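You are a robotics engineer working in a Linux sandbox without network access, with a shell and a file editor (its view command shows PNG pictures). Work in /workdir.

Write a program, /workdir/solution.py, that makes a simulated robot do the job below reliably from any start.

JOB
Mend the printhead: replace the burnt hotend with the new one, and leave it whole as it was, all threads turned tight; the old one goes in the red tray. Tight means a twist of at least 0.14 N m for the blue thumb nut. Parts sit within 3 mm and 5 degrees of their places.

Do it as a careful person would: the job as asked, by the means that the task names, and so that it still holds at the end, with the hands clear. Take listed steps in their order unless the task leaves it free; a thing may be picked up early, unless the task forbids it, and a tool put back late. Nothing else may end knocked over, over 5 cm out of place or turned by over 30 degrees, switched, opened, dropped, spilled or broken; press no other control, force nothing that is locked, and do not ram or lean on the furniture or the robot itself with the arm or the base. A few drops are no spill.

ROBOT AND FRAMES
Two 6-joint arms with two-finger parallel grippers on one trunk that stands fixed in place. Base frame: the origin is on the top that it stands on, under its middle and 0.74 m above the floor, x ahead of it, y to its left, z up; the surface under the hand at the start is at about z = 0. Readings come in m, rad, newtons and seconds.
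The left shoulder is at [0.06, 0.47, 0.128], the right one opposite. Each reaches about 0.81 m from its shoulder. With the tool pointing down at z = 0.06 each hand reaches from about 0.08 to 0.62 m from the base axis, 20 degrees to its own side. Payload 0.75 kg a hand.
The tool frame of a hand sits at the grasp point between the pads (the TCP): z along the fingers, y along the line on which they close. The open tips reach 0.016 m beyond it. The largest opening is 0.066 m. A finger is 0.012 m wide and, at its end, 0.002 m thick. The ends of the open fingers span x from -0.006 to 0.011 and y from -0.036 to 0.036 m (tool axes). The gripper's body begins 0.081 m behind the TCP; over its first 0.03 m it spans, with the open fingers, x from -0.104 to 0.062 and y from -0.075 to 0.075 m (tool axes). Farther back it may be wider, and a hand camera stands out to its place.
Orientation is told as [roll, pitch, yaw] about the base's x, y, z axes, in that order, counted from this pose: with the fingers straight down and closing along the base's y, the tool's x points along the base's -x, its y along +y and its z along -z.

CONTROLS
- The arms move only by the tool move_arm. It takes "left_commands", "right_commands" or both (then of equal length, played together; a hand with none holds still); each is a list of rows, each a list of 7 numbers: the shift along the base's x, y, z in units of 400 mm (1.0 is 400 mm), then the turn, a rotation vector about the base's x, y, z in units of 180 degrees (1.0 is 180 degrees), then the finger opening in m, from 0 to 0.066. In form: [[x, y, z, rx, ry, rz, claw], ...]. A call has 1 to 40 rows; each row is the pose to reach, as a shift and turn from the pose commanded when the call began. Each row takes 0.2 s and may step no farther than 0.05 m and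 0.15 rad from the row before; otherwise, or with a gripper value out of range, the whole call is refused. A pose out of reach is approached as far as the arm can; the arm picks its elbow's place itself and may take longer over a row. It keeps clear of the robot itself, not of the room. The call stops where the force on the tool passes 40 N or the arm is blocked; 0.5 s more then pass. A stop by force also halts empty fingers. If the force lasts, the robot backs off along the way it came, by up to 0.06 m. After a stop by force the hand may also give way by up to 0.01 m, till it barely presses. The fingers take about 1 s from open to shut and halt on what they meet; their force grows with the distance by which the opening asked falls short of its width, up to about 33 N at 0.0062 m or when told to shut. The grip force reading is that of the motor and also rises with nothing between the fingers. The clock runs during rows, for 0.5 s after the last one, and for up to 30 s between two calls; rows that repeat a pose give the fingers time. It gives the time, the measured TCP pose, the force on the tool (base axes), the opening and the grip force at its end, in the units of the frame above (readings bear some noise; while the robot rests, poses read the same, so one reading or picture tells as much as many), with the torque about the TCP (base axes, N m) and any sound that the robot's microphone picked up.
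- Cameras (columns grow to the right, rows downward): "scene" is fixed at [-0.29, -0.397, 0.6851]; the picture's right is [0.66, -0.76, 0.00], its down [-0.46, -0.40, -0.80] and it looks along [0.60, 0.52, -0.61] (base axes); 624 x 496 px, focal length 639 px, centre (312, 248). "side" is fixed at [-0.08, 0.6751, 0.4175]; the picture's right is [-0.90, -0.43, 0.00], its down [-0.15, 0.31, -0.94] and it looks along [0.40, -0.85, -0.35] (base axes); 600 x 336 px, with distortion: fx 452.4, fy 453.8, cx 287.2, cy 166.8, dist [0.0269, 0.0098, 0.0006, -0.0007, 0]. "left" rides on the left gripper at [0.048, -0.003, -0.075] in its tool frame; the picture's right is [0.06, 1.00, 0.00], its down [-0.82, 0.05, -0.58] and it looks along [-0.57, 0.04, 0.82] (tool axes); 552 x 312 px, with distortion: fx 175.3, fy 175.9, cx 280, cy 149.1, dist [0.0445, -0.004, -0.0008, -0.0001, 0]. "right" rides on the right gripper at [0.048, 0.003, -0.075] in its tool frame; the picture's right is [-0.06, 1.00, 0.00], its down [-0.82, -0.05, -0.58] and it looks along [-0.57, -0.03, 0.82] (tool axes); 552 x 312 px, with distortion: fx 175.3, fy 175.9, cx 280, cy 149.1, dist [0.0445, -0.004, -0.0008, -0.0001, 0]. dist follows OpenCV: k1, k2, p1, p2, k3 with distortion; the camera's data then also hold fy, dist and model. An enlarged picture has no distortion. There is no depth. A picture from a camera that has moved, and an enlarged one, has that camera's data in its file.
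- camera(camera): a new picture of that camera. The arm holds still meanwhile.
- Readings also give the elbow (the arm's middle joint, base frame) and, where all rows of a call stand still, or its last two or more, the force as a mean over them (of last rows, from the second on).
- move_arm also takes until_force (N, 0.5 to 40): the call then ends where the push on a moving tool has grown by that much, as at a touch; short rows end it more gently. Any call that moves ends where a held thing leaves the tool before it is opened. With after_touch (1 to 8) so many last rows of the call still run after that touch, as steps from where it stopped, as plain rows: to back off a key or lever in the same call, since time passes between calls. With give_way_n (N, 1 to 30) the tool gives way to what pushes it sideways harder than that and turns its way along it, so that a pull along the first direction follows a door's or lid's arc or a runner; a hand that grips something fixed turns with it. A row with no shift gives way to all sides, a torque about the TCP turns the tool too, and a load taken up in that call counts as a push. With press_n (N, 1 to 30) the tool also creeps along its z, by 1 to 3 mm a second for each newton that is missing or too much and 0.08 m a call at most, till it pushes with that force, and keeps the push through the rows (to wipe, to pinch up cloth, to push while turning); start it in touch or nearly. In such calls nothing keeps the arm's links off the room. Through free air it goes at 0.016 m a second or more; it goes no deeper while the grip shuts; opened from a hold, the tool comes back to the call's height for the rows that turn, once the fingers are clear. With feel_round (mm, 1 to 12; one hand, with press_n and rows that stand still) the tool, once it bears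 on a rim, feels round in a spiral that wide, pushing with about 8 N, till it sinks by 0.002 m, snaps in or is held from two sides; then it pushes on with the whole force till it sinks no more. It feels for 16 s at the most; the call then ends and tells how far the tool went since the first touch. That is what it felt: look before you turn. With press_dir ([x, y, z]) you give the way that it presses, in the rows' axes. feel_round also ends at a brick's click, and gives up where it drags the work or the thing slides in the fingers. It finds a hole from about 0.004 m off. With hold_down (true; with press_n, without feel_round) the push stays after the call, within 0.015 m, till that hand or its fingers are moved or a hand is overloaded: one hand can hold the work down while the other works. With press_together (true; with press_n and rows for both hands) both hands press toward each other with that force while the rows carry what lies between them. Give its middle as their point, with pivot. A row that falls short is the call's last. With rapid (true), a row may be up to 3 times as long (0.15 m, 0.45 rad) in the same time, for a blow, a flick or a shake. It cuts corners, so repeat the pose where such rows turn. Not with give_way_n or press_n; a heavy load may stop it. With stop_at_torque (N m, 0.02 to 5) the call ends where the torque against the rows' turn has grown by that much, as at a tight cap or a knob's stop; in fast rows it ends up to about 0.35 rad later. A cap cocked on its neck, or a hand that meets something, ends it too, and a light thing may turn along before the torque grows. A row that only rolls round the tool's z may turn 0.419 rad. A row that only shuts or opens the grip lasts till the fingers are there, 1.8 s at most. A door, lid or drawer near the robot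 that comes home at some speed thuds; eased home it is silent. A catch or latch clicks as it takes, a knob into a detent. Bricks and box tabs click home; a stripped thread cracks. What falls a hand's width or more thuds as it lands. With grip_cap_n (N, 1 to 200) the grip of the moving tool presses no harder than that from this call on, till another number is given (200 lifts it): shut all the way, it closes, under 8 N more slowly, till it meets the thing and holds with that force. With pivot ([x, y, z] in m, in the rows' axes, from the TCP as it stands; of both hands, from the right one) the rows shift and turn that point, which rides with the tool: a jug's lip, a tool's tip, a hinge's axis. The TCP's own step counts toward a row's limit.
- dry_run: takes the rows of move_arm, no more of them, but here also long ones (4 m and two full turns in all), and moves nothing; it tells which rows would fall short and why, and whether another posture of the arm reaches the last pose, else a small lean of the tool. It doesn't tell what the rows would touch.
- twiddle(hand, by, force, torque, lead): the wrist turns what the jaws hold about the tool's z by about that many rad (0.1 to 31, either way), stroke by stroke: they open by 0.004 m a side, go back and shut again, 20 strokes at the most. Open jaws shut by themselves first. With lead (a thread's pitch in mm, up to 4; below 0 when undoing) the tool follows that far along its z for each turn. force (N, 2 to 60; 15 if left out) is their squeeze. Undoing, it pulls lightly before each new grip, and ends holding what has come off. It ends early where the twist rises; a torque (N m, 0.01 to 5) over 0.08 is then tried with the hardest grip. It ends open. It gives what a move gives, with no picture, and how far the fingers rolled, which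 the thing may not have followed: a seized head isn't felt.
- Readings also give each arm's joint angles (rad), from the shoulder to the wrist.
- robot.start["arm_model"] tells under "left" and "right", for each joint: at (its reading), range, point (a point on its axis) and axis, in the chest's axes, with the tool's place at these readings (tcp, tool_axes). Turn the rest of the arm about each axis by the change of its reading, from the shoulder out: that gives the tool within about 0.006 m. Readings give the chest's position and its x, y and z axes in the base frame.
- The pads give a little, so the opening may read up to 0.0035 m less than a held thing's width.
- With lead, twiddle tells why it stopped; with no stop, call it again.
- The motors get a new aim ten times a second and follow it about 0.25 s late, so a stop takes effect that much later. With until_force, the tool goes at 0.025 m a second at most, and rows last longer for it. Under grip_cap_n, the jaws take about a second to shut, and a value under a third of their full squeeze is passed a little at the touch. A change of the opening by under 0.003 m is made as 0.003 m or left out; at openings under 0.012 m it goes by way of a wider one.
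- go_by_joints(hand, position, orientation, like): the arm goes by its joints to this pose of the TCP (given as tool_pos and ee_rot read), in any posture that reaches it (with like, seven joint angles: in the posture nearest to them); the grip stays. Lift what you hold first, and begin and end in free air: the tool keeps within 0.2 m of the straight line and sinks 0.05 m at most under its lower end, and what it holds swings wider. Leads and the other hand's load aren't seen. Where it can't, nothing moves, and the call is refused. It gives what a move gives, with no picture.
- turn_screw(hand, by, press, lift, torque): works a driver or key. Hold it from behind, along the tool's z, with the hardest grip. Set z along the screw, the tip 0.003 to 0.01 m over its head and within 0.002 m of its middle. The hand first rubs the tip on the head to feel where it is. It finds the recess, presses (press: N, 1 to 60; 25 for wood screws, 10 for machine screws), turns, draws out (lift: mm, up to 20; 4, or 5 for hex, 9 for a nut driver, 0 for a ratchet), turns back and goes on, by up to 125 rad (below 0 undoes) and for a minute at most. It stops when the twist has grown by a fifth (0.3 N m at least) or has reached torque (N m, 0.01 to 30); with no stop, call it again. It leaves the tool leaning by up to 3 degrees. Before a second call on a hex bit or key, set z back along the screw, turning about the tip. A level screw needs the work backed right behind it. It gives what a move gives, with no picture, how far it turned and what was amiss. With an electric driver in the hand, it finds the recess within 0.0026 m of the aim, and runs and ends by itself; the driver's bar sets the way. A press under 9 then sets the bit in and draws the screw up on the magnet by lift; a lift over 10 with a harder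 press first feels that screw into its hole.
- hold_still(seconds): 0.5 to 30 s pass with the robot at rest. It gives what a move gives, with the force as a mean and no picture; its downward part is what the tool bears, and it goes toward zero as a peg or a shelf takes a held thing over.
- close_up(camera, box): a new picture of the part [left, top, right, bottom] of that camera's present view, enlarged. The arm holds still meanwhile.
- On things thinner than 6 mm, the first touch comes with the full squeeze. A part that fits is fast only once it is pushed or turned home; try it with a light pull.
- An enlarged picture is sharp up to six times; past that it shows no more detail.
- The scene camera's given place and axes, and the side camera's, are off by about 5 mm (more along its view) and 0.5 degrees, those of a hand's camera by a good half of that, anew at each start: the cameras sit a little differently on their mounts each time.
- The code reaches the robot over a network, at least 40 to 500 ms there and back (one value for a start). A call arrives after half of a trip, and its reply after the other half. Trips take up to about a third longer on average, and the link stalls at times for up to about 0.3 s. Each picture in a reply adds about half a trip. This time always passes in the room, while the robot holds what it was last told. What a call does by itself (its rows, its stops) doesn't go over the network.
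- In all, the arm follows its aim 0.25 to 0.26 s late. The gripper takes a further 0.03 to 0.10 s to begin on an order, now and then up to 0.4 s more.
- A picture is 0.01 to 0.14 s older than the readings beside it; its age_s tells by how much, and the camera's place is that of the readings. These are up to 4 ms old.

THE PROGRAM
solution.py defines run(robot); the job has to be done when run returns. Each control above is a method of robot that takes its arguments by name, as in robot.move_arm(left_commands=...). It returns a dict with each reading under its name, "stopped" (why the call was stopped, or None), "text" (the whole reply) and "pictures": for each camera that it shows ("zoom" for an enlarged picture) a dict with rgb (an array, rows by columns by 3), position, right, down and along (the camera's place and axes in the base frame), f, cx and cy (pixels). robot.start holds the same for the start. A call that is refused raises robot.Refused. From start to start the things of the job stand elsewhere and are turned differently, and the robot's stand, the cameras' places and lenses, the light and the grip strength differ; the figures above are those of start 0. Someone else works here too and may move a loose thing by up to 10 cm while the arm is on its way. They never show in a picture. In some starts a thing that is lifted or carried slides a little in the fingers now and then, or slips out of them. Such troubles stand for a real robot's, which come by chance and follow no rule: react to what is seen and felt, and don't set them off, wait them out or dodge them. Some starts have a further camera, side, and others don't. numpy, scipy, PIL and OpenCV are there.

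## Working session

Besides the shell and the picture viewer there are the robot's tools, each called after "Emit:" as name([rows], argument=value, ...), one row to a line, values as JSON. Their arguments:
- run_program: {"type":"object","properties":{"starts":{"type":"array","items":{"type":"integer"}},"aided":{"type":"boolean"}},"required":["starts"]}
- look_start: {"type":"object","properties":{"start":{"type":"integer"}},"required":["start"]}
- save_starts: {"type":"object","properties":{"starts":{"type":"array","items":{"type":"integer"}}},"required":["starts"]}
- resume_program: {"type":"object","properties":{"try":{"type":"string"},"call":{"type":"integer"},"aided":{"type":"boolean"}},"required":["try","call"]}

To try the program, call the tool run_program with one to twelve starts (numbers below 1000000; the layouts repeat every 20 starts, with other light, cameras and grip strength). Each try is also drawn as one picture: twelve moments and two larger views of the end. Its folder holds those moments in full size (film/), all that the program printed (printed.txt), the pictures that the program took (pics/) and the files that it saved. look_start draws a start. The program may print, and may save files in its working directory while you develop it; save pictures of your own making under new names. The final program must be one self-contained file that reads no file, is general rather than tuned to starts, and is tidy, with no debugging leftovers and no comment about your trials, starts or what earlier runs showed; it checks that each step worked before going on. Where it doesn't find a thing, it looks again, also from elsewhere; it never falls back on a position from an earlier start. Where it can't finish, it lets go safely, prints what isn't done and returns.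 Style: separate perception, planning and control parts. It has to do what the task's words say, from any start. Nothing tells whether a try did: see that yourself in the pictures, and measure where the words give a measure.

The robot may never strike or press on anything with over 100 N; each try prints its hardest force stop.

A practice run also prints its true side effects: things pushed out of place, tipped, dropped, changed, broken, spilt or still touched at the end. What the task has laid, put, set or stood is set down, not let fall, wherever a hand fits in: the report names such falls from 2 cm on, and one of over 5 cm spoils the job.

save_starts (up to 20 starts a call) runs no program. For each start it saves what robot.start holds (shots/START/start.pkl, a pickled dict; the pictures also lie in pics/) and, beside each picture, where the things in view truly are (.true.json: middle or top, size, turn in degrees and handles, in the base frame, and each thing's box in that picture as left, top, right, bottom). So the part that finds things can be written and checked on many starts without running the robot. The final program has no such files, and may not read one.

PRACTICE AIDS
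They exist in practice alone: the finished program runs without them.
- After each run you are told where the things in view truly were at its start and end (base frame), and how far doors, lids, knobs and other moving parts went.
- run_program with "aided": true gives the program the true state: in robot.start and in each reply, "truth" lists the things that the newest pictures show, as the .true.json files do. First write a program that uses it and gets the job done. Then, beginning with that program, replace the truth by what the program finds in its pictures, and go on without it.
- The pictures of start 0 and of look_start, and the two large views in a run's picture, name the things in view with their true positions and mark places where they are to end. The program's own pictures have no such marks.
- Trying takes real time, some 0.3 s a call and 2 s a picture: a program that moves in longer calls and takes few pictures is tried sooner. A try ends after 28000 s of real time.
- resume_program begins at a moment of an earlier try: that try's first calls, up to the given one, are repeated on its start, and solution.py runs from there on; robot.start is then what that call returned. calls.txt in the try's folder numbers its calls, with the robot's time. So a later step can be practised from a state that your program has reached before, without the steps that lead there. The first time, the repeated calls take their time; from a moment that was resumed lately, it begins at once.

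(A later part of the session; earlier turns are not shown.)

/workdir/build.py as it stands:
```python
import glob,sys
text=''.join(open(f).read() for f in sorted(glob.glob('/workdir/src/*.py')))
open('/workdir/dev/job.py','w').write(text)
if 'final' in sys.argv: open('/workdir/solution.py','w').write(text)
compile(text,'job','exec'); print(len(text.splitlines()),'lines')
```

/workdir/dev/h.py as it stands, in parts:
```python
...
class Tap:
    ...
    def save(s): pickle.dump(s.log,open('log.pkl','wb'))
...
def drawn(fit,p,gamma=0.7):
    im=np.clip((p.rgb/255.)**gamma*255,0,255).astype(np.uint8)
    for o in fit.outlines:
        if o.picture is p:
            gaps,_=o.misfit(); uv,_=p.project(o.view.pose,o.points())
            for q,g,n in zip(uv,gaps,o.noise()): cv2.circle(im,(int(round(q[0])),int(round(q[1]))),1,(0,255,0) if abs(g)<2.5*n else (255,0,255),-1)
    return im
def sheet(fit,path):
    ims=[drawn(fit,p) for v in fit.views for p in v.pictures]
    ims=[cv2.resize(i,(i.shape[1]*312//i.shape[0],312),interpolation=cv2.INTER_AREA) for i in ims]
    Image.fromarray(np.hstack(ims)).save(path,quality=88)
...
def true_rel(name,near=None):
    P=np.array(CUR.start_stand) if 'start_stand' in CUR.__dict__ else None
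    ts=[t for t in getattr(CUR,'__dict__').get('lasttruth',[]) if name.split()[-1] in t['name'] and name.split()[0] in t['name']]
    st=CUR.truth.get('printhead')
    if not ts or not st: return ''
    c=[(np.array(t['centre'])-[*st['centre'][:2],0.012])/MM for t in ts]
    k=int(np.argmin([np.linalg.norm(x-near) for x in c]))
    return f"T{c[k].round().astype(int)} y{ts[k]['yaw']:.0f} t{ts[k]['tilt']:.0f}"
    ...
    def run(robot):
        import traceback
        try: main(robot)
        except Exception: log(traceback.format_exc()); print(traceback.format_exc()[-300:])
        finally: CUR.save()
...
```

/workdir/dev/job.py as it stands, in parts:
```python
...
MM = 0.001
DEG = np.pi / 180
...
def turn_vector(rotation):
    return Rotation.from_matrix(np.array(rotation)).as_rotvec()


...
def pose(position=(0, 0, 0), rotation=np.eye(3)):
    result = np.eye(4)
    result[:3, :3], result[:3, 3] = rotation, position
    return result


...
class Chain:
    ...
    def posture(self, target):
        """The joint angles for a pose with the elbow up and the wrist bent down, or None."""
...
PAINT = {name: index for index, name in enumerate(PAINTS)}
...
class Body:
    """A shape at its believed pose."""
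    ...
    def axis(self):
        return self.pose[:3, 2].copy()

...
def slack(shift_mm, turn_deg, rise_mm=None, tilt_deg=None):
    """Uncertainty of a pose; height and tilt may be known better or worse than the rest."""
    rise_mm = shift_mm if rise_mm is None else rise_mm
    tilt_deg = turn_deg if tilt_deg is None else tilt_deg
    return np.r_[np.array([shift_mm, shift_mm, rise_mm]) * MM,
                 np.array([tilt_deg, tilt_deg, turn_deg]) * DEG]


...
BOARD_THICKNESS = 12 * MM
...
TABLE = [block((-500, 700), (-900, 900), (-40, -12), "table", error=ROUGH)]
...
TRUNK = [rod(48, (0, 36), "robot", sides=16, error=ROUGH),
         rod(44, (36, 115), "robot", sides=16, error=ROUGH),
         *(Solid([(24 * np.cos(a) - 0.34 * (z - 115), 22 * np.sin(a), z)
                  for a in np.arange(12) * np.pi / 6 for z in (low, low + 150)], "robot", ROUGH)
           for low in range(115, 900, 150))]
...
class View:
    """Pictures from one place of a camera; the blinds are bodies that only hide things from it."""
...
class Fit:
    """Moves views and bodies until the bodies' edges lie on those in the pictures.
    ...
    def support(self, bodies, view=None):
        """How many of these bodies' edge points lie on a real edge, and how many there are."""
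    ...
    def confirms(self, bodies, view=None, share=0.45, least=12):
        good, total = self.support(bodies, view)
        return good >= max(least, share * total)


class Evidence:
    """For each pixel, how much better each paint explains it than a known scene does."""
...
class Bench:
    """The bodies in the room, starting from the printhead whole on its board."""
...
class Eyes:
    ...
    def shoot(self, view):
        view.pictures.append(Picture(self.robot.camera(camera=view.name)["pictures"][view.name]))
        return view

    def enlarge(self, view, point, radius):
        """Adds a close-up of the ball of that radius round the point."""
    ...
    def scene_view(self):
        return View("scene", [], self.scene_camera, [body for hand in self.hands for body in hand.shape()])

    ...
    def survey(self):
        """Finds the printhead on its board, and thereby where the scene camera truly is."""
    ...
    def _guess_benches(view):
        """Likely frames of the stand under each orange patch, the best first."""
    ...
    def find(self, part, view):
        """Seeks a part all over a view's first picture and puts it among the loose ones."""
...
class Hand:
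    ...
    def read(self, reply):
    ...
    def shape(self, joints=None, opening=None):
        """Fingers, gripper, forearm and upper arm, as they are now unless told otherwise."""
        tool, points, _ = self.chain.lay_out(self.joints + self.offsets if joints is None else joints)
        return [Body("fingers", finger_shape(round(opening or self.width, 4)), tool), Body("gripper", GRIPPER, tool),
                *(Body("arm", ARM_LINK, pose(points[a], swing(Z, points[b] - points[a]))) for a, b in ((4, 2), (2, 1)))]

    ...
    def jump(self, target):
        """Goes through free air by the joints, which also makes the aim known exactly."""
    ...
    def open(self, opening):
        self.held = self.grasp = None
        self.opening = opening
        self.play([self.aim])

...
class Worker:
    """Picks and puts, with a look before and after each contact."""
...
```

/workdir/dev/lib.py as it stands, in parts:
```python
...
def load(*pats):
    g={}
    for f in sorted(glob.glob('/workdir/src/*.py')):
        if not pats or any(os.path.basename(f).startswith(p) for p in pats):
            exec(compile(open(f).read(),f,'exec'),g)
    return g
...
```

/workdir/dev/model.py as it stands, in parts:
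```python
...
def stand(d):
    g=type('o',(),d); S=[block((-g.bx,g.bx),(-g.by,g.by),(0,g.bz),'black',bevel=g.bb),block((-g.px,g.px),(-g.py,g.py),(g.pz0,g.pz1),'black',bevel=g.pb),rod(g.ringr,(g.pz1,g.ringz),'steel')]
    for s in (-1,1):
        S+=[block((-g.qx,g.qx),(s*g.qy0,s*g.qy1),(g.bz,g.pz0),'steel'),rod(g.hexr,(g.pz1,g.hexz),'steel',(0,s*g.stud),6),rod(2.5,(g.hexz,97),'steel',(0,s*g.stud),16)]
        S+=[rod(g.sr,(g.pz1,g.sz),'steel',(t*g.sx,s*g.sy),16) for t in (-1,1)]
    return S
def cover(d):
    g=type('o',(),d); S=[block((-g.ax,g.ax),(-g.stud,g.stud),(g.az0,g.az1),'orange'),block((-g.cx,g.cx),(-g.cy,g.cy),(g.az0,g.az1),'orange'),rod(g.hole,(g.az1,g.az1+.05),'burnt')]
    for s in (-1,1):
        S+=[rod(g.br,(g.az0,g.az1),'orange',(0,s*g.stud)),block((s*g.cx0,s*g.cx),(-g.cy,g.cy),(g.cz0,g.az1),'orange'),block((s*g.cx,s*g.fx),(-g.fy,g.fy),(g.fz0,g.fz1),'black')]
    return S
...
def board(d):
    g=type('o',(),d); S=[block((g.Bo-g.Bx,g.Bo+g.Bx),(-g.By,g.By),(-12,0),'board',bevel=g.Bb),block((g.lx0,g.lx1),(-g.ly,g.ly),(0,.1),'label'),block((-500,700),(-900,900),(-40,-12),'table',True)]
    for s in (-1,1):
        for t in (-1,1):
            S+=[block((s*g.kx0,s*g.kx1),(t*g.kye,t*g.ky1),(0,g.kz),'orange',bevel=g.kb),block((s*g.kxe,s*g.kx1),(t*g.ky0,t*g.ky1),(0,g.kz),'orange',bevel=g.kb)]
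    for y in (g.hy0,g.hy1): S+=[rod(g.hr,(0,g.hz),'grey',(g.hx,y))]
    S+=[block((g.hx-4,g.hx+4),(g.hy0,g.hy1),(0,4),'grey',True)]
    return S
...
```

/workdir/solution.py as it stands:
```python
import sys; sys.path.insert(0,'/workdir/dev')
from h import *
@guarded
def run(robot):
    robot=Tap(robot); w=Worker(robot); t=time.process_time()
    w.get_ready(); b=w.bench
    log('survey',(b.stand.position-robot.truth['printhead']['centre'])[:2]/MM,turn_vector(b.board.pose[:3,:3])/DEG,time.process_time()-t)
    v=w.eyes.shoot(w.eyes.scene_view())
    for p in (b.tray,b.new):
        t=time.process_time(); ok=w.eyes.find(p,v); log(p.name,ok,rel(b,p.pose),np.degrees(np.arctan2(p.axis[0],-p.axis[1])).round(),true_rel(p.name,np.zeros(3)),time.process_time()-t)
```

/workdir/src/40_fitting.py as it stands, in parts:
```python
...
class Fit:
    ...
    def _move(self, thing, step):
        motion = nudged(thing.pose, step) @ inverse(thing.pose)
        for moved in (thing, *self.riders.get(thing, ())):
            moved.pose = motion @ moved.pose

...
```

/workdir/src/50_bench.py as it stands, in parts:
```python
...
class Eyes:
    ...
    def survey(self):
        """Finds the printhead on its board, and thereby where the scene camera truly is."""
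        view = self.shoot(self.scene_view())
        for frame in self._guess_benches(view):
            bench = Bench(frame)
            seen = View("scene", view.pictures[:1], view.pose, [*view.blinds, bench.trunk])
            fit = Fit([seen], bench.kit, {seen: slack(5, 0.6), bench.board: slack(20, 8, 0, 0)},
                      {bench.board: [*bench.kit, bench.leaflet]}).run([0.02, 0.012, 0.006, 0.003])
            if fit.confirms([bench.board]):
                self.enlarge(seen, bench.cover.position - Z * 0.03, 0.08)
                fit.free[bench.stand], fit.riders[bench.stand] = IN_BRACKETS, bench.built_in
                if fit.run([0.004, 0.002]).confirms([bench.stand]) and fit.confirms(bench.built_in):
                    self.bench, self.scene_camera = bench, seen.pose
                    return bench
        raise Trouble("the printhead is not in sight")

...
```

Emit:
run_program(starts=[0,1,6,11,13,19], aided=true)

```text
start 0: the program ran to its end; ended at 4 s after 3 calls; force stops 0; side effects: none; picture: runs/019_start0/film.png
truly, at the start (base frame, m): new hotend middle [0.201, 0.133, 0.023], turned 171.0 degrees; orange fan cover middle [0.285, 0.02, 0.087], turned -90.0 degrees; blue thumb nut middle [0.285, 0.058, 0.108], turned -90.0 degrees; blue thumb nut middle [0.285, -0.018, 0.108], turned -90.0 degrees; burnt hotend middle [0.285, 0.02, 0.074], turned -90.0 degrees; head scrap top [0.27, -0.185, 0.016], turned -90.0 degrees; red tray middle [0.27, -0.185, 0.024], turned -90.0 degrees; printhead middle [0.285, 0.02, 0.06], turned -90.0 degrees; printhead kit board middle [0.3, 0.02, 0.019], turned -90.0 degrees; leaflet middle [0.583, -0.059, 0.133], turned -101.0 degrees; blue cloth middle [0.314, 0.465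, 0.023], its own corners [[0.237, 0.489, 0.001], [0.244, 0.376, 0.007], [0.391, 0.499, 0.001], [0.298, 0.526, 0.018]], 21% lying open
truly, at the end (base frame, m): new hotend middle [0.201, 0.133, 0.023], turned 171.0 degrees; orange fan cover middle [0.285, 0.02, 0.087], turned -90.0 degrees; blue thumb nut middle [0.285, 0.058, 0.108], turned -90.0 degrees; blue thumb nut middle [0.285, -0.018, 0.108], turned -90.0 degrees; burnt hotend middle [0.285, 0.02, 0.074], turned -90.0 degrees; head scrap top [0.27, -0.185, 0.016], turned -90.0 degrees; blue cloth middle [0.314, 0.465, 0.023], its own corners [[0.237, 0.489, 0.001], [0.244, 0.376, 0.007], [0.391, 0.499, 0.001], [0.298, 0.526, 0.018]], 21% lying open; red tray middle [0.27, -0.185, 0.024], turned -90.0 degrees; printhead middle [0.285, 0.02, 0.06], turned -90.0 degrees
; b=w.bench
    ~~~~~~~~~~~^^
  File "/workdir/dev/job.py", line 1269, in get_ready
    self.bench = self.eyes.survey()
                 ~~~~~~~~~~~~~~~~^^
  File "/workdir/dev/job.py", line 853, in survey
    raise Trouble("the printhead is not in sight")
job.Trouble: the printhead is not in sight

start 1: the program ran to its end; ended at 4 s after 3 calls; force stops 0; side effects: none; picture: runs/019_start1/film.png
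truly, at the start (base frame, m): new hotend middle [0.272, -0.044, 0.023], turned 119.0 degrees; orange fan cover middle [0.285, 0.07, 0.087], turned -90.0 degrees; blue thumb nut middle [0.285, 0.108, 0.108], turned -90.0 degrees; blue thumb nut middle [0.285, 0.032, 0.108], turned -90.0 degrees; burnt hotend middle [0.285, 0.07, 0.074], turned -90.0 degrees; head scrap top [0.27, -0.135, 0.016], turned -90.0 degrees; printhead middle [0.285, 0.07, 0.06], turned -90.0 degrees; printhead kit board middle [0.3, 0.07, 0.019], turned -90.0 degrees; red tray middle [0.27, -0.135, 0.024], turned -90.0 degrees; leaflet middle [0.596, -0.014, 0.133], turned -87.0 degrees; blue cloth middle [0.314, 0.515, 0.023], its own corners [[0.237, 0.538, 0.001], [0.244, 0.426, 0.007], [0.391, 0.549, 0.001], [0.298, 0.576, 0.018]], 21% lying open
truly, at the end (base frame, m): new hotend middle [0.272, -0.044, 0.023], turned 119.0 degrees; orange fan cover middle [0.285, 0.07, 0.087], turned -90.0 degrees; blue thumb nut middle [0.285, 0.108, 0.108], turned -90.0 degrees; blue thumb nut middle [0.285, 0.032, 0.108], turned -90.0 degrees; burnt hotend middle [0.285, 0.07, 0.074], turned -90.0 degrees; head scrap top [0.27, -0.135, 0.016], turned -90.0 degrees; blue cloth middle [0.314, 0.515, 0.023], its own corners [[0.237, 0.538, 0.001], [0.244, 0.426, 0.007], [0.391, 0.549, 0.001], [0.298, 0.576, 0.018]], 21% lying open; red tray middle [0.27, -0.135, 0.024], turned -90.0 degrees; printhead middle [0.285, 0.07, 0.06], turned -90.0 degrees; printhead kit board middle [0.3, 0.07, 0.019], turned -90.0 degrees
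; b=w.bench
    ~~~~~~~~~~~^^
  File "/workdir/dev/job.py", line 1269, in get_ready
    self.bench = self.eyes.survey()
                 ~~~~~~~~~~~~~~~~^^
  File "/workdir/dev/job.py", line 853, in survey
    raise Trouble("the printhead is not in sight")
job.Trouble: the printhead is not in sight

start 6: the program ran to its end; ended at 4 s after 3 calls; force stops 0; side effects: none; picture: runs/019_start6/film.png
truly, at the start (base frame, m): new hotend middle [0.24, 0.217, 0.025], turned -98.0 degrees; orange fan cover middle [0.285, 0.02, 0.087], turned -90.0 degrees; blue thumb nut middle [0.285, 0.058, 0.108], turned -90.0 degrees; blue thumb nut middle [0.285, -0.018, 0.108], turned -90.0 degrees; burnt hotend middle [0.285, 0.02, 0.074], turned -90.0 degrees; head scrap top [0.27, -0.185, 0.016], turned -90.0 degrees; red tray middle [0.27, -0.185, 0.024], turned -90.0 degrees; printhead middle [0.285, 0.02, 0.06], turned -90.0 degrees; printhead kit board middle [0.3, 0.02, 0.019], turned -90.0 degrees; leaflet middle [0.576, -0.108, 0.133], turned -99.0 degrees; blue cloth middle [0.314, 0.465, 0.023], its own corners [[0.237, 0.488, 0.001], [0.244, 0.376, 0.007], [0.391, 0.499, 0.001], [0.298, 0.526, 0.018]], 21% lying open
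truly, at the end (base frame, m): new hotend middle [0.24, 0.217, 0.025], turned -98.0 degrees; orange fan cover middle [0.285, 0.02, 0.087], turned -90.0 degrees; blue thumb nut middle [0.285, 0.058, 0.108], turned -90.0 degrees; blue thumb nut middle [0.285, -0.018, 0.108], turned -90.0 degrees; burnt hotend middle [0.285, 0.02, 0.074], turned -90.0 degrees; head scrap top [0.27, -0.185, 0.016], turned -90.0 degrees; blue cloth middle [0.314, 0.465, 0.023], its own corners [[0.237, 0.488, 0.001], [0.244, 0.376, 0.007], [0.391, 0.499, 0.001], [0.298, 0.526, 0.018]], 21% lying open; red tray middle [0.27, -0.185, 0.024], turned -90.0 degrees; printhead middle [0.285, 0.02, 0.06], turned -90.0 degrees
; b=w.bench
    ~~~~~~~~~~~^^
  File "/workdir/dev/job.py", line 1269, in get_ready
    self.bench = self.eyes.survey()
                 ~~~~~~~~~~~~~~~~^^
  File "/workdir/dev/job.py", line 853, in survey
    raise Trouble("the printhead is not in sight")
job.Trouble: the printhead is not in sight

start 11: the program ran to its end; ended at 5 s after 3 calls; force stops 0; side effects: none; picture: runs/019_start11/film.png
truly, at the start (base frame, m): new hotend middle [0.076, 0.078, 0.011], turned 89.0 degrees; orange fan cover middle [0.235, 0.07, 0.087], turned -90.0 degrees; blue thumb nut middle [0.235, 0.108, 0.108], turned -90.0 degrees; blue thumb nut middle [0.235, 0.032, 0.108], turned -90.0 degrees; burnt hotend middle [0.235, 0.07, 0.074], turned -90.0 degrees; head scrap top [0.22, -0.135, 0.016], turned -90.0 degrees; leaflet middle [0.515, -0.02, 0.133], turned -90.0 degrees; red tray middle [0.22, -0.135, 0.024], turned -90.0 degrees; printhead middle [0.235, 0.07, 0.06], turned -90.0 degrees; printhead kit board middle [0.25, 0.07, 0.019],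 turned -90.0 degrees; blue cloth middle [0.264, 0.515, 0.023], its own corners [[0.187, 0.539, 0.001], [0.194, 0.426, 0.007], [0.341, 0.549, 0.001], [0.248, 0.576, 0.018]], 21% lying open
truly, at the end (base frame, m): new hotend middle [0.076, 0.078, 0.011], turned 89.0 degrees; orange fan cover middle [0.235, 0.07, 0.087], turned -90.0 degrees; blue thumb nut middle [0.235, 0.108, 0.108], turned -90.0 degrees; blue thumb nut middle [0.235, 0.032, 0.108], turned -90.0 degrees; burnt hotend middle [0.235, 0.07, 0.074], turned -90.0 degrees; head scrap top [0.22, -0.135, 0.016], turned -90.0 degrees; blue cloth middle [0.264, 0.515, 0.023], its own corners [[0.187, 0.539, 0.001], [0.194, 0.426, 0.007], [0.341, 0.549, 0.001], [0.248, 0.576, 0.018]], 21% lying open; red tray middle [0.22, -0.135, 0.024], turned -90.0 degrees; printhead middle [0.235, 0.07, 0.06], turned -90.0 degrees; printhead kit board middle [0.25, 0.07, 0.019], turned -90.0 degrees
; b=w.bench
    ~~~~~~~~~~~^^
  File "/workdir/dev/job.py", line 1269, in get_ready
    self.bench = self.eyes.survey()
                 ~~~~~~~~~~~~~~~~^^
  File "/workdir/dev/job.py", line 853, in survey
    raise Trouble("the printhead is not in sight")
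job.Trouble: the printhead is not in sight

start 13: the program ran to its end; ended at 4 s after 3 calls; force stops 0; side effects: none; picture: runs/019_start13/film.png
truly, at the start (base frame, m): new hotend middle [0.028, 0.231, 0.011], turned -10.0 degrees; orange fan cover middle [0.235, 0.02, 0.087], turned -90.0 degrees; blue thumb nut middle [0.235, 0.058, 0.108], turned -90.0 degrees; blue thumb nut middle [0.235, -0.018, 0.108], turned -90.0 degrees; burnt hotend middle [0.235, 0.02, 0.074], turned -90.0 degrees; head scrap top [0.22, -0.185, 0.016], turned -90.0 degrees; printhead middle [0.235, 0.02, 0.06], turned -90.0 degrees; leaflet middle [0.53, 0.011, 0.133], turned -95.0 degrees; red tray middle [0.22, -0.185, 0.024], turned -90.0 degrees; printhead kit board middle [0.25, 0.02, 0.019], turned -90.0 degrees; blue cloth middle [0.264, 0.465, 0.023], its own corners [[0.187, 0.489, 0.001], [0.194, 0.376, 0.007], [0.341, 0.499, 0.001], [0.248, 0.526, 0.018]], 21% lying open
truly, at the end (base frame, m): new hotend middle [0.028, 0.231, 0.011], turned -10.0 degrees; orange fan cover middle [0.235, 0.02, 0.087], turned -90.0 degrees; blue thumb nut middle [0.235, 0.058, 0.108], turned -90.0 degrees; blue thumb nut middle [0.235, -0.018, 0.108], turned -90.0 degrees; burnt hotend middle [0.235, 0.02, 0.074], turned -90.0 degrees; head scrap top [0.22, -0.185, 0.016], turned -90.0 degrees; blue cloth middle [0.264, 0.465, 0.023], its own corners [[0.187, 0.489, 0.001], [0.194, 0.376, 0.007], [0.341, 0.499, 0.001], [0.248, 0.526, 0.018]], 21% lying open; red tray middle [0.22, -0.185, 0.024], turned -90.0 degrees; printhead middle [0.235, 0.02, 0.06], turned -90.0 degrees
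; b=w.bench
    ~~~~~~~~~~~^^
  File "/workdir/dev/job.py", line 1269, in get_ready
    self.bench = self.eyes.survey()
                 ~~~~~~~~~~~~~~~~^^
  File "/workdir/dev/job.py", line 853, in survey
    raise Trouble("the printhead is not in sight")
job.Trouble: the printhead is not in sight

start 19: the program ran to its end; ended at 4 s after 3 calls; force stops 0; side effects: none; picture: runs/019_start19/film.png
truly, at the start (base frame, m): new hotend middle [0.104, 0.117, 0.011], turned 36.0 degrees; orange fan cover middle [0.235, 0.07, 0.087], turned -90.0 degrees; blue thumb nut middle [0.235, 0.108, 0.108], turned -90.0 degrees; blue thumb nut middle [0.235, 0.032, 0.108], turned -90.0 degrees; burnt hotend middle [0.235, 0.07, 0.074], turned -90.0 degrees; head scrap top [0.22, -0.135, 0.016], turned -90.0 degrees; printhead middle [0.235, 0.07, 0.06], turned -90.0 degrees; red tray middle [0.22, -0.135, 0.024], turned -90.0 degrees; printhead kit board middle [0.25, 0.07, 0.019], turned -90.0 degrees; leaflet middle [0.541, -0.027, 0.133], turned -91.0 degrees; blue cloth middle [0.264, 0.515, 0.023], its own corners [[0.187, 0.538, 0.001], [0.194, 0.426, 0.007], [0.341, 0.549, 0.001], [0.248, 0.576, 0.018]], 21% lying open
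truly, at the end (base frame, m): new hotend middle [0.104, 0.117, 0.011], turned 36.0 degrees; orange fan cover middle [0.235, 0.07, 0.087], turned -90.0 degrees; blue thumb nut middle [0.235, 0.108, 0.108], turned -90.0 degrees; blue thumb nut middle [0.235, 0.032, 0.108], turned -90.0 degrees; burnt hotend middle [0.235, 0.07, 0.074], turned -90.0 degrees; head scrap top [0.22, -0.135, 0.016], turned -90.0 degrees; blue cloth middle [0.264, 0.515, 0.023], its own corners [[0.187, 0.538, 0.001], [0.194, 0.426, 0.007], [0.341, 0.549, 0.001], [0.248, 0.576, 0.018]], 21% lying open; red tray middle [0.22, -0.135, 0.024], turned -90.0 degrees; printhead middle [0.235, 0.07, 0.06], turned -90.0 degrees; printhead kit board middle [0.25, 0.07, 0.019], turned -90.0 degrees
; b=w.bench
    ~~~~~~~~~~~^^
  File "/workdir/dev/job.py", line 1269, in get_ready
    self.bench = self.eyes.survey()
                 ~~~~~~~~~~~~~~~~^^
  File "/workdir/dev/job.py", line 853, in survey
    raise Trouble("the printhead is not in sight")
job.Trouble: the printhead is not in sight
```

```bash
cd /workdir; tail -n 12 runs/019*/log.txt
```

```text
==> runs/019_start0/log.txt <==
    try: main(robot)
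         ~~~~^^^^^^^
  File "solution.py", line 6, in run
    w.get_ready(); b=w.bench
    ~~~~~~~~~~~^^
  File "/workdir/dev/job.py", line 1269, in get_ready
    self.bench = self.eyes.survey()
                 ~~~~~~~~~~~~~~~~^^
  File "/workdir/dev/job.py", line 853, in survey
    raise Trouble("the printhead is not in sight")
job.Trouble: the printhead is not in sight


==> runs/019_start1/log.txt <==
    try: main(robot)
         ~~~~^^^^^^^
  File "solution.py", line 6, in run
    w.get_ready(); b=w.bench
    ~~~~~~~~~~~^^
  File "/workdir/dev/job.py", line 1269, in get_ready
    self.bench = self.eyes.survey()
                 ~~~~~~~~~~~~~~~~^^
  File "/workdir/dev/job.py", line 853, in survey
    raise Trouble("the printhead is not in sight")
job.Trouble: the printhead is not in sight


==> runs/019_start11/log.txt <==
    try: main(robot)
         ~~~~^^^^^^^
  File "solution.py", line 6, in run
    w.get_ready(); b=w.bench
    ~~~~~~~~~~~^^
  File "/workdir/dev/job.py", line 1269, in get_ready
    self.bench = self.eyes.survey()
                 ~~~~~~~~~~~~~~~~^^
  File "/workdir/dev/job.py", line 853, in survey
    raise Trouble("the printhead is not in sight")
job.Trouble: the printhead is not in sight


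==> runs/019_start13/log.txt <==
    try: main(robot)
         ~~~~^^^^^^^
  File "solution.py", line 6, in run
    w.get_ready(); b=w.bench
    ~~~~~~~~~~~^^
  File "/workdir/dev/job.py", line 1269, in get_ready
    self.bench = self.eyes.survey()
                 ~~~~~~~~~~~~~~~~^^
  File "/workdir/dev/job.py", line 853, in survey
    raise Trouble("the printhead is not in sight")
job.Trouble: the printhead is not in sight


==> runs/019_start19/log.txt <==
    try: main(robot)
         ~~~~^^^^^^^
  File "solution.py", line 6, in run
    w.get_ready(); b=w.bench
    ~~~~~~~~~~~^^
  File "/workdir/dev/job.py", line 1269, in get_ready
    self.bench = self.eyes.survey()
                 ~~~~~~~~~~~~~~~~^^
  File "/workdir/dev/job.py", line 853, in survey
    raise Trouble("the printhead is not in sight")
job.Trouble: the printhead is not in sight


==> runs/019_start6/log.txt <==
    try: main(robot)
         ~~~~^^^^^^^
  File "solution.py", line 6, in run
    w.get_ready(); b=w.bench
    ~~~~~~~~~~~^^
  File "/workdir/dev/job.py", line 1269, in get_ready
    self.bench = self.eyes.survey()
                 ~~~~~~~~~~~~~~~~^^
  File "/workdir/dev/job.py", line 853, in survey
    raise Trouble("the printhead is not in sight")
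job.Trouble: the printhead is not in sight
```

```bash
cd /workdir/dev; ls ../runs/019_start0/pics; cat > off.py <<'E'
from h import *
import json,glob,h
class Fake:
    Refused=Exception
    def __init__(s,n,pic=None):
        s.start=pickle.load(open(f'/workdir/shots/{n}/start.pkl','rb'))
        s.start['truth']=json.load(open(f'/workdir/shots/{n}/pics/000_scene.true.json'))['things']
        s.pic=dict(s.start['pictures']['scene'])
        if pic: s.pic['rgb']=np.array(Image.open(pic).convert('RGB'))
    def camera(s,camera): return {'pictures':{'scene':s.pic}}
    def close_up(s,camera,box):
        p=dict(s.pic); k=p['rgb'].shape[0]/(box[3]-box[1]); W=int(round((box[2]-box[0])*k))
        p['rgb']=np.array(Image.fromarray(p['rgb']).crop(box).resize((W,p['rgb'].shape[0]),Image.BICUBIC)); p['f']*=k; p['cx']=(p['cx']-box[0])*k; p['cy']=(p['cy']-box[1])*k
        return {'pictures':{'zoom':p}}
def worker(n,pic=None):
    r=Tap(Fake(n,pic)); w=Worker(r)
    if pic:
        for H in w.hands: H.joints=H.chain.posture(H.parking)
    return r,w
E
cat > t10.py <<'E'
from off import *
r,w=worker(0,sorted(glob.glob('/workdir/runs/019_start0/pics/*scene.png'))[-1])
E=w.eyes; v=E.shoot(E.scene_view()); t=time.time()
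ev=Evidence(v,[Body("table", TABLE, pose(Z * BOARD_THICKNESS)), Body("trunk", TRUNK, pose())])
g=np.clip(np.dstack([ev.gain[PAINT[k]] for k in ('orange','board','black')])*400,0,255).astype(np.uint8)
fr=E._guess_benches(v); print(time.time()-t)
for f in fr: print(f[:3,3]*1000,turn_vector(f[:3,:3])[2]/DEG)
bench=Bench(fr[0]); seen=View("scene", v.pictures[:1], v.pose, [*v.blinds, bench.trunk])
fit = Fit([seen], bench.kit, {seen: slack(5, 0.6), bench.board: slack(20, 8, 0, 0)},{bench.board: [*bench.kit, bench.leaflet]}).run([0.02, 0.012, 0.006, 0.003])
print(fit.support([bench.board]),fit.support([bench.stand]),bench.board.position*1000)
Image.fromarray(np.hstack([cv2.resize(g,(624,496)),drawn(fit,v.pictures[0])])).save('/workdir/view/a.png')
E
python3 t10.py
```

```text
000_left.json
000_left.png
000_right.json
000_right.png
000_scene.json
000_scene.png
000_side.json
000_side.png
003_scene.json
003_scene.png
3.1484832763671875
[297.4  22.9  12. ] 0.0
[297.4  22.9  12. ] 180.0
[293.4  22.9  12. ] 9.999999999999998
[293.4  22.9  12. ] -10.000000000000002
[297.4  22.9  12. ] -169.99999999999997
[301.4  22.9  12. ] 169.99999999999997
[289.4  26.9  12. ] 20.0
[293.4  22.9  12. ] -160.00000000000003
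(15, 233) (70, 83) [280.3   8.8  12. ]
```

View /workdir/view/a.png

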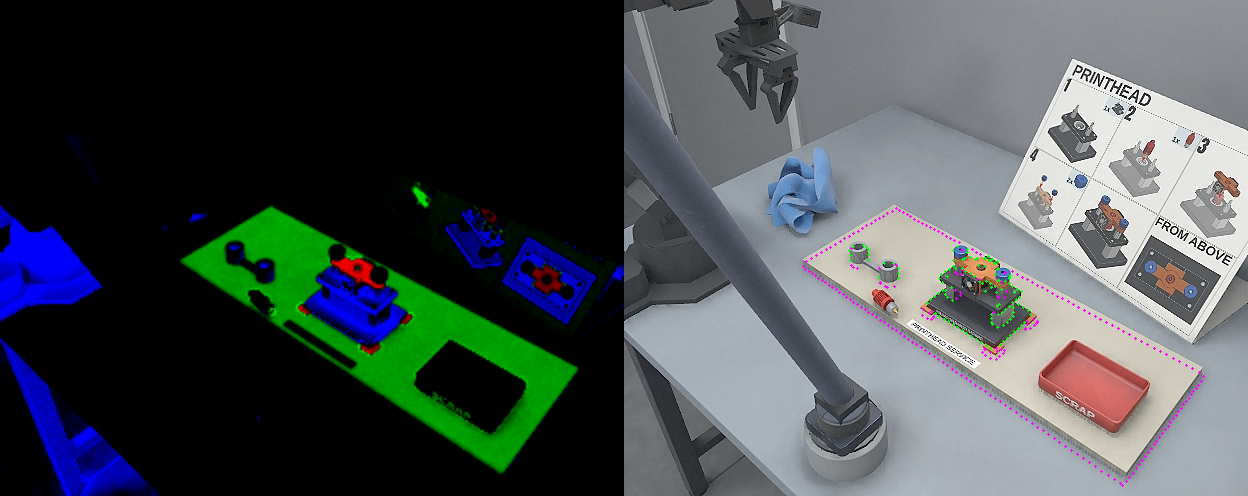

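```bash
cd /workdir; sed -i 's/for moved in (thing, \*self.riders.get(thing, ())):/for moved in {thing, *self.riders.get(thing, ())}:/' src/40_fitting.py; python3 build.py; cd dev; cat > t11.py <<'E'
from off import *
for n in map(int,sys.argv[1:]):
    ps=sorted(glob.glob(f'/workdir/runs/019_start{n}/pics/*scene.png'))
    r,w=worker(n,ps[-1] if ps else None); t=time.time()
    try: b=w.eyes.survey()
    except Trouble as e: print(n,e); continue
    print(n,'survey',(b.stand.position-r.truth['printhead']['centre'])[:2]/MM,turn_vector(b.board.pose[:3,:3])[2].round(3)/DEG,round(time.time()-t,1))
    v=w.eyes.shoot(w.eyes.scene_view())
    for p in (b.tray,b.new):
        t=time.time(); ok=w.eyes.find(p,v); print('   ',p.name,ok,rel(b,p.pose),np.degrees(np.arctan2(p.axis[0],-p.axis[1])).round(),true_rel(p.name,np.zeros(3)),round(time.time()-t,1))
E
python3 t11.py 0 1 6 11 13 19 2 3 4 5 7 8 9
```

```text
1356 lines
0 the printhead is not in sight
1 the printhead is not in sight
6 the printhead is not in sight
11 the printhead is not in sight
13 the printhead is not in sight
19 the printhead is not in sight
2 the printhead is not in sight
3 the printhead is not in sight
4 the printhead is not in sight
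5 the printhead is not in sight
7 the printhead is not in sight
8 the printhead is not in sight
9 the printhead is not in sight
```

```bash
cd /workdir/dev; cat >> t10.py <<'E'
E.enlarge(seen, bench.cover.position - Z * 0.03, 0.08)
fit.free[bench.stand], fit.riders[bench.stand] = IN_BRACKETS, bench.built_in
fit.run([0.004,0.002]); print(fit.support([bench.board]),fit.support([bench.stand]),fit.support(bench.built_in),bench.board.position*1000)
sheet(fit,'/workdir/view/a.png')
E
python3 t10.py | tail -2
```

```text
(144, 237) (64, 78) [286.7  12.   12. ]
(23, 385) (31, 217) (0, 197) [285.1  11.4  12. ]
```

View /workdir/view/a.png

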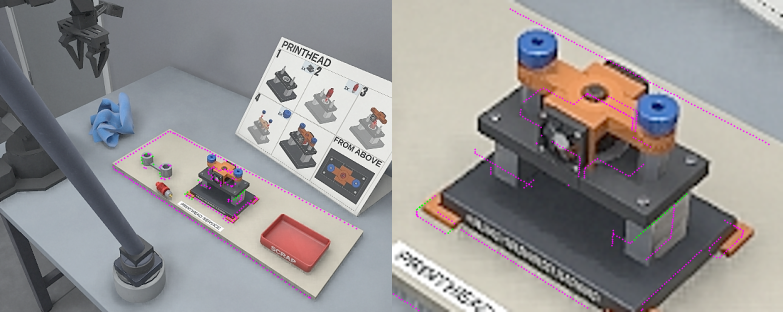

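```bash
cd /workdir; sed -i 's/motion = nudged(thing.pose, step) @ inverse(thing.pose)/motion = nudged(pose(thing.position), step) @ pose(-thing.position)/' src/40_fitting.py; python3 build.py; cd dev; python3 t11.py 0 1 6 11 13 19 2 3 4 5 7 8 9
```

```text
1356 lines
0 the printhead is not in sight
1 the printhead is not in sight
6 the printhead is not in sight
11 the printhead is not in sight
13 the printhead is not in sight
19 the printhead is not in sight
2 the printhead is not in sight
3 the printhead is not in sight
4 the printhead is not in sight
5 the printhead is not in sight
7 the printhead is not in sight
8 the printhead is not in sight
9 the printhead is not in sight
```

```bash
cd /workdir/dev; grep -n "motion =" job.py; python3 t10.py | tail -2
```

```text
677:        motion = nudged(pose(thing.position), step) @ pose(-thing.position)
(144, 237) (64, 78) [286.7  12.   12. ]
(190, 420) (346, 453) (117, 348) [288.5  13.8  12. ]
```

View /workdir/view/a.png

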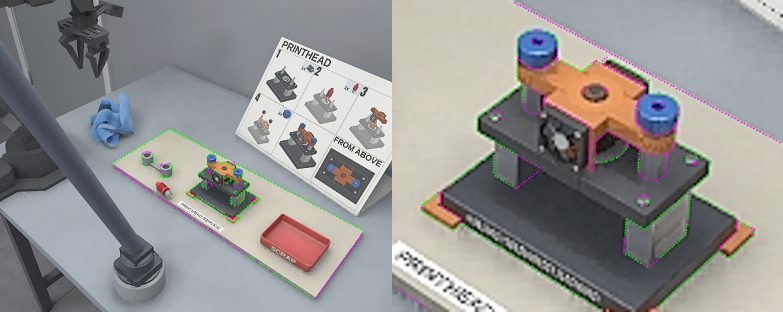

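```bash
cd /workdir; python3 - <<'E'
s=open('src/50_bench.py').read()
s=s.replace('if fit.confirms([bench.board]):','if fit.confirms([bench.board], share=0.4):')
s=s.replace('.confirms([bench.stand]) and fit.confirms(bench.built_in):','.confirms([bench.stand]):')
open('src/50_bench.py','w').write(s)
E
python3 build.py; cd dev; python3 t11.py 0 1 6 11 13 19 2 3 4 5 7 8 9
```

```text
1356 lines
0 survey [ 3.3 -6.2] -0.4583662361046586 2.5
    tray False [9.  9.2 0. ] z[ 0.   0.  57.3] 180.0 T[ -15 -205   12] y-90 t0 0.5
    new hotend True [-84.7 113.9  10.9] z[ 9.6 56.5 -0. ] 170.0 T[-84 113  11] y171 t90 0.6
1 survey [ 7.7 -0.1] -0.11459155902616465 2.7
    tray False [-0.1 -4.6  0. ] z[-0.   0.  57.3] 180.0 T[ -15 -205   12] y-90 t0 0.8
    new hotend False [-0.1 -4.6  0. ] z[-0.   0.  57.3] 180.0 T[ -13 -114   11] y119 t90 0.6
6 survey [-0.6 -2. ] 0.057295779513082325 2.8
    tray True [ -15.7 -205.5   -0. ] z[-0.  -0.  57.3] 49.0 T[ -15 -205   12] y-90 t0 0.6
    new hotend False [ 1.1 -4.5  0. ] z[-0.  -0.  57.3] 180.0 T[-45 197  13] y-98 t96 0.4
11 survey [-3.   2.9] -0.40107045659157625 2.8
    tray True [ -14.1 -207.1   -0. ] z[ 0.   0.  57.3] 18.0 T[ -15 -205   12] y-90 t0 0.6
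    new hotend False [ 1.1 12.6  0. ] z[ 0.   0.  57.3] 180.0 T[-159    8   -1] y89 t90 0.3
13 survey [5.6 1.8] -0.11459155902616465 2.6
    tray False [ 4.2 -4.8  0. ] z[-0.  -0.  57.3] 180.0 T[ -15 -205   12] y-90 t0 0.6
    new hotend False [ 4.2 -4.8  0. ] z[-0.  -0.  57.3] 180.0 T[-207  211   -1] y-10 t90 0.5
19 the printhead is not in sight
2 survey [-4.1 -9.1] -0.057295779513082325 2.1
    tray False [3.1 5.7 0. ] z[-0.  -0.  57.3] 180.0 T[ -15 -205   12] y-90 t0 0.7
    new hotend False [3.1 5.7 0. ] z[-0.  -0.  57.3] 180.0 T[-28 -93  13] y17 t96 0.6
3 survey [ 3.9 -4. ] 0.057295779513082325 2.7
    tray False [-3.7  2.2  0. ] z[ 0.  -0.  57.3] 180.0 T[ -15 -205   12] y-90 t0 0.5
    new hotend False [-3.7  2.2  0. ] z[ 0.  -0.  57.3] 180.0 T[-55 177  11] y121 t88 0.6
4 survey [0.6 3.9] 0.0 2.7
    tray False [ 2.8 -9.5  0. ] z[-0.   0.  57.3] 180.0 T[ -15 -205   12] y-90 t0 0.5
    new hotend False [ 2.8 -9.5  0. ] z[-0.   0.  57.3] 180.0 T[-65 106  11] y-7 t90 0.6
5 survey [11.1  6.4] -0.40107045659157625 2.6
    tray False [-5.  -5.8  0. ] z[ 0.   0.  57.3] 180.0 T[ -15 -205   12] y-90 t0 0.8
    new hotend False [-5.  -5.8  0. ] z[ 0.   0.  57.3] 180.0 T[-14 127  11] y-46 t90 0.6
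7 survey [-3.7  0.9] -0.2864788975654116 2.6
    tray False [4.8 0.1 0. ] z[-0.   0.  57.3] 180.0 T[ -15 -205   12] y-90 t0 0.7
    new hotend False [4.8 0.1 0. ] z[-0.   0.  57.3] 180.0 T[ -16 -116   11] y-130 t90 0.6
8 survey [-2.2  9.5] 0.34377467707849396 2.7
    tray True [ -13.9 -207.3    0. ] z[ 0.   0.  57.3] 32.0 T[ -15 -205   12] y-90 t0 0.5
    new hotend False [ 0.1 -1.2  0. ] z[ 0.   0.  57.3] 180.0 T[-78 187  11] y95 t90 0.4
9 survey [-1.4 -0.1] 0.40107045659157625 2.8
    tray False [  0.2 -11.5   0. ] z[ 0.  -0.  57.3] 180.0 T[ -15 -205   12] y-90 t0 0.5
    new hotend False [  0.2 -11.5   0. ] z[ 0.  -0.  57.3] 180.0 T[-89 110  11] y122 t90 0.6
```

```bash
cd /workdir; cat > solution.py <<'E'
import sys; sys.path.insert(0,'/workdir/dev')
from h import *
@guarded
def run(robot):
    robot=Tap(robot); w=Worker(robot); T=dict(robot.truth)
    for H in w.hands: H.jump(H.parking)
    v=w.eyes.shoot(w.eyes.scene_view())
    for n,r in (('printhead',0.08),('red tray',0.115),('new hotend',0.05)):
        if n in T: w.eyes.enlarge(v,np.array(T[n]['centre']),r)
E
```

```text
(no output)
```

Emit:
run_program(starts=[1,2,3,6,13,19], aided=true)

```text
start 1: the program ran to its end; ended at 5 s after 6 calls; force stops 0; side effects: none; picture: runs/020_start1/film.png
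truly, at the start (base frame, m): new hotend middle [0.272, -0.044, 0.023], turned 119.0 degrees; orange fan cover middle [0.285, 0.07, 0.087], turned -90.0 degrees; blue thumb nut middle [0.285, 0.108, 0.108], turned -90.0 degrees; blue thumb nut middle [0.285, 0.032, 0.108], turned -90.0 degrees; burnt hotend middle [0.285, 0.07, 0.074], turned -90.0 degrees; head scrap top [0.27, -0.135, 0.016], turned -90.0 degrees; printhead middle [0.285, 0.07, 0.06], turned -90.0 degrees; printhead kit board middle [0.3, 0.07, 0.019], turned -90.0 degrees; red tray middle [0.27, -0.135, 0.024], turned -90.0 degrees; leaflet middle [0.596, -0.014, 0.133], turned -87.0 degrees; blue cloth middle [0.314, 0.515, 0.023], its own corners [[0.237, 0.538, 0.001], [0.244, 0.426, 0.007], [0.391, 0.549, 0.001], [0.298, 0.576, 0.018]], 21% lying open
truly, at the end (base frame, m): new hotend middle [0.272, -0.044, 0.023], turned 119.0 degrees; orange fan cover middle [0.285, 0.07, 0.087], turned -90.0 degrees; blue thumb nut middle [0.285, 0.108, 0.108], turned -90.0 degrees; blue thumb nut middle [0.285, 0.032, 0.108], turned -90.0 degrees; burnt hotend middle [0.285, 0.07, 0.074], turned -90.0 degrees; head scrap top [0.27, -0.135, 0.016], turned -90.0 degrees; blue cloth middle [0.314, 0.515, 0.023], its own corners [[0.237, 0.538, 0.001], [0.244, 0.426, 0.007], [0.391, 0.549, 0.001], [0.298, 0.576, 0.018]], 21% lying open; red tray middle [0.27, -0.135, 0.024], turned -90.0 degrees; printhead middle [0.285, 0.07, 0.06], turned -90.0 degrees; printhead kit board middle [0.3, 0.07, 0.019], turned -90.0 degrees

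start 2: the program ran to its end; ended at 6 s after 6 calls; force stops 0; side effects: none; picture: runs/020_start2/film.png
truly, at the start (base frame, m): new hotend middle [0.207, -0.023, 0.025], turned 17.0 degrees; orange fan cover middle [0.235, 0.07, 0.087], turned -90.0 degrees; blue thumb nut middle [0.235, 0.108, 0.108], turned -90.0 degrees; blue thumb nut middle [0.235, 0.032, 0.108], turned -90.0 degrees; burnt hotend middle [0.235, 0.07, 0.074], turned -90.0 degrees; head scrap top [0.22, -0.135, 0.016], turned -90.0 degrees; printhead middle [0.235, 0.07, 0.06], turned -90.0 degrees; printhead kit board middle [0.25, 0.07, 0.019], turned -90.0 degrees; leaflet middle [0.52, 0.005, 0.133], turned -77.0 degrees; red tray middle [0.22, -0.135, 0.024], turned -90.0 degrees; blue cloth middle [0.264, 0.515, 0.023], its own corners [[0.187, 0.538, 0.001], [0.194, 0.426, 0.007], [0.341, 0.549, 0.001], [0.248, 0.576, 0.018]], 21% lying open
truly, at the end (base frame, m): new hotend middle [0.207, -0.023, 0.025], turned 17.0 degrees; orange fan cover middle [0.235, 0.07, 0.087], turned -90.0 degrees; blue thumb nut middle [0.235, 0.108, 0.108], turned -90.0 degrees; blue thumb nut middle [0.235, 0.032, 0.108], turned -90.0 degrees; burnt hotend middle [0.235, 0.07, 0.074], turned -90.0 degrees; head scrap top [0.22, -0.135, 0.016], turned -90.0 degrees; blue cloth middle [0.264, 0.515, 0.023], its own corners [[0.187, 0.538, 0.001], [0.194, 0.426, 0.007], [0.341, 0.549, 0.001], [0.248, 0.576, 0.018]], 21% lying open; red tray middle [0.22, -0.135, 0.024], turned -90.0 degrees; printhead middle [0.235, 0.07, 0.06], turned -90.0 degrees; printhead kit board middle [0.25, 0.07, 0.019], turned -90.0 degrees

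start 3: the program ran to its end; ended at 6 s after 6 calls; force stops 0; side effects: none; picture: runs/020_start3/film.png
truly, at the start (base frame, m): new hotend middle [0.18, 0.147, 0.023], turned 121.0 degrees; orange fan cover middle [0.235, -0.03, 0.087], turned -90.0 degrees; blue thumb nut middle [0.235, 0.008, 0.108], turned -90.0 degrees; blue thumb nut middle [0.235, -0.068, 0.108], turned -90.0 degrees; burnt hotend middle [0.235, -0.03, 0.074], turned -90.0 degrees; head scrap top [0.22, -0.235, 0.016], turned -90.0 degrees; leaflet middle [0.506, 0.024, 0.133], turned -88.0 degrees; red tray middle [0.22, -0.235, 0.024], turned -90.0 degrees; printhead middle [0.235, -0.03, 0.06], turned -90.0 degrees; printhead kit board middle [0.25, -0.03, 0.019], turned -90.0 degrees; blue cloth middle [0.264, 0.415, 0.023], its own corners [[0.187, 0.438, 0.001], [0.194, 0.326, 0.007], [0.341, 0.449, 0.001], [0.248, 0.476, 0.018]], 21% lying open
truly, at the end (base frame, m): new hotend middle [0.18, 0.147, 0.023], turned 121.0 degrees; orange fan cover middle [0.235, -0.03, 0.087], turned -90.0 degrees; blue thumb nut middle [0.235, 0.008, 0.108], turned -90.0 degrees; blue thumb nut middle [0.235, -0.068, 0.108], turned -90.0 degrees; burnt hotend middle [0.235, -0.03, 0.074], turned -90.0 degrees; head scrap top [0.22, -0.235, 0.016], turned -90.0 degrees; blue cloth middle [0.264, 0.415, 0.023], its own corners [[0.187, 0.438, 0.001], [0.194, 0.326, 0.007], [0.341, 0.449, 0.001], [0.248, 0.476, 0.018]], 21% lying open; red tray middle [0.22, -0.235, 0.024], turned -90.0 degrees; printhead middle [0.235, -0.03, 0.06], turned -90.0 degrees; printhead kit board middle [0.25, -0.03, 0.019], turned -90.0 degrees

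start 6: the program ran to its end; ended at 4 s after 6 calls; force stops 0; side effects: none; picture: runs/020_start6/film.png
truly, at the start (base frame, m): new hotend middle [0.24, 0.217, 0.025], turned -98.0 degrees; orange fan cover middle [0.285, 0.02, 0.087], turned -90.0 degrees; blue thumb nut middle [0.285, 0.058, 0.108], turned -90.0 degrees; blue thumb nut middle [0.285, -0.018, 0.108], turned -90.0 degrees; burnt hotend middle [0.285, 0.02, 0.074], turned -90.0 degrees; head scrap top [0.27, -0.185, 0.016], turned -90.0 degrees; red tray middle [0.27, -0.185, 0.024], turned -90.0 degrees; printhead middle [0.285, 0.02, 0.06], turned -90.0 degrees; printhead kit board middle [0.3, 0.02, 0.019], turned -90.0 degrees; leaflet middle [0.576, -0.108, 0.133], turned -99.0 degrees; blue cloth middle [0.314, 0.465, 0.023], its own corners [[0.237, 0.488, 0.001], [0.244, 0.376, 0.007], [0.391, 0.499, 0.001], [0.298, 0.526, 0.018]], 21% lying open
truly, at the end (base frame, m): new hotend middle [0.24, 0.217, 0.025], turned -98.0 degrees; orange fan cover middle [0.285, 0.02, 0.087], turned -90.0 degrees; blue thumb nut middle [0.285, 0.058, 0.108], turned -90.0 degrees; blue thumb nut middle [0.285, -0.018, 0.108], turned -90.0 degrees; burnt hotend middle [0.285, 0.02, 0.074], turned -90.0 degrees; head scrap top [0.27, -0.185, 0.016], turned -90.0 degrees; blue cloth middle [0.314, 0.465, 0.023], its own corners [[0.237, 0.488, 0.001], [0.244, 0.376, 0.007], [0.391, 0.499, 0.001], [0.298, 0.526, 0.018]], 21% lying open; red tray middle [0.27, -0.185, 0.024], turned -90.0 degrees; printhead middle [0.285, 0.02, 0.06], turned -90.0 degrees

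start 13: the program ran to its end; ended at 6 s after 6 calls; force stops 0; side effects: none; picture: runs/020_start13/film.png
truly, at the start (base frame, m): new hotend middle [0.028, 0.231, 0.011], turned -10.0 degrees; orange fan cover middle [0.235, 0.02, 0.087], turned -90.0 degrees; blue thumb nut middle [0.235, 0.058, 0.108], turned -90.0 degrees; blue thumb nut middle [0.235, -0.018, 0.108], turned -90.0 degrees; burnt hotend middle [0.235, 0.02, 0.074], turned -90.0 degrees; head scrap top [0.22, -0.185, 0.016], turned -90.0 degrees; printhead middle [0.235, 0.02, 0.06], turned -90.0 degrees; leaflet middle [0.53, 0.011, 0.133], turned -95.0 degrees; red tray middle [0.22, -0.185, 0.024], turned -90.0 degrees; printhead kit board middle [0.25, 0.02, 0.019], turned -90.0 degrees; blue cloth middle [0.264, 0.465, 0.023], its own corners [[0.187, 0.489, 0.001], [0.194, 0.376, 0.007], [0.341, 0.499, 0.001], [0.248, 0.526, 0.018]], 21% lying open
truly, at the end (base frame, m): new hotend middle [0.028, 0.231, 0.011], turned -10.0 degrees; orange fan cover middle [0.235, 0.02, 0.087], turned -90.0 degrees; blue thumb nut middle [0.235, 0.058, 0.108], turned -90.0 degrees; blue thumb nut middle [0.235, -0.018, 0.108], turned -90.0 degrees; burnt hotend middle [0.235, 0.02, 0.074], turned -90.0 degrees; head scrap top [0.22, -0.185, 0.016], turned -90.0 degrees; blue cloth middle [0.264, 0.465, 0.023], its own corners [[0.187, 0.489, 0.001], [0.194, 0.376, 0.007], [0.341, 0.499, 0.001], [0.248, 0.526, 0.018]], 21% lying open; red tray middle [0.22, -0.185, 0.024], turned -90.0 degrees; printhead middle [0.235, 0.02, 0.06], turned -90.0 degrees

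start 19: the program ran to its end; ended at 4 s after 6 calls; force stops 0; side effects: none; picture: runs/020_start19/film.png
truly, at the start (base frame, m): new hotend middle [0.104, 0.117, 0.011], turned 36.0 degrees; orange fan cover middle [0.235, 0.07, 0.087], turned -90.0 degrees; blue thumb nut middle [0.235, 0.108, 0.108], turned -90.0 degrees; blue thumb nut middle [0.235, 0.032, 0.108], turned -90.0 degrees; burnt hotend middle [0.235, 0.07, 0.074], turned -90.0 degrees; head scrap top [0.22, -0.135, 0.016], turned -90.0 degrees; printhead middle [0.235, 0.07, 0.06], turned -90.0 degrees; red tray middle [0.22, -0.135, 0.024], turned -90.0 degrees; printhead kit board middle [0.25, 0.07, 0.019], turned -90.0 degrees; leaflet middle [0.541, -0.027, 0.133], turned -91.0 degrees; blue cloth middle [0.264, 0.515, 0.023], its own corners [[0.187, 0.538, 0.001], [0.194, 0.426, 0.007], [0.341, 0.549, 0.001], [0.248, 0.576, 0.018]], 21% lying open
truly, at the end (base frame, m): new hotend middle [0.104, 0.117, 0.011], turned 36.0 degrees; orange fan cover middle [0.235, 0.07, 0.087], turned -90.0 degrees; blue thumb nut middle [0.235, 0.108, 0.108], turned -90.0 degrees; blue thumb nut middle [0.235, 0.032, 0.108], turned -90.0 degrees; burnt hotend middle [0.235, 0.07, 0.074], turned -90.0 degrees; head scrap top [0.22, -0.135, 0.016], turned -90.0 degrees; blue cloth middle [0.264, 0.515, 0.023], its own corners [[0.187, 0.538, 0.001], [0.194, 0.426, 0.007], [0.341, 0.549, 0.001], [0.248, 0.576, 0.018]], 21% lying open; red tray middle [0.22, -0.135, 0.024], turned -90.0 degrees; printhead middle [0.235, 0.07, 0.06], turned -90.0 degrees; printhead kit board middle [0.25, 0.07, 0.019], turned -90.0 degrees
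```

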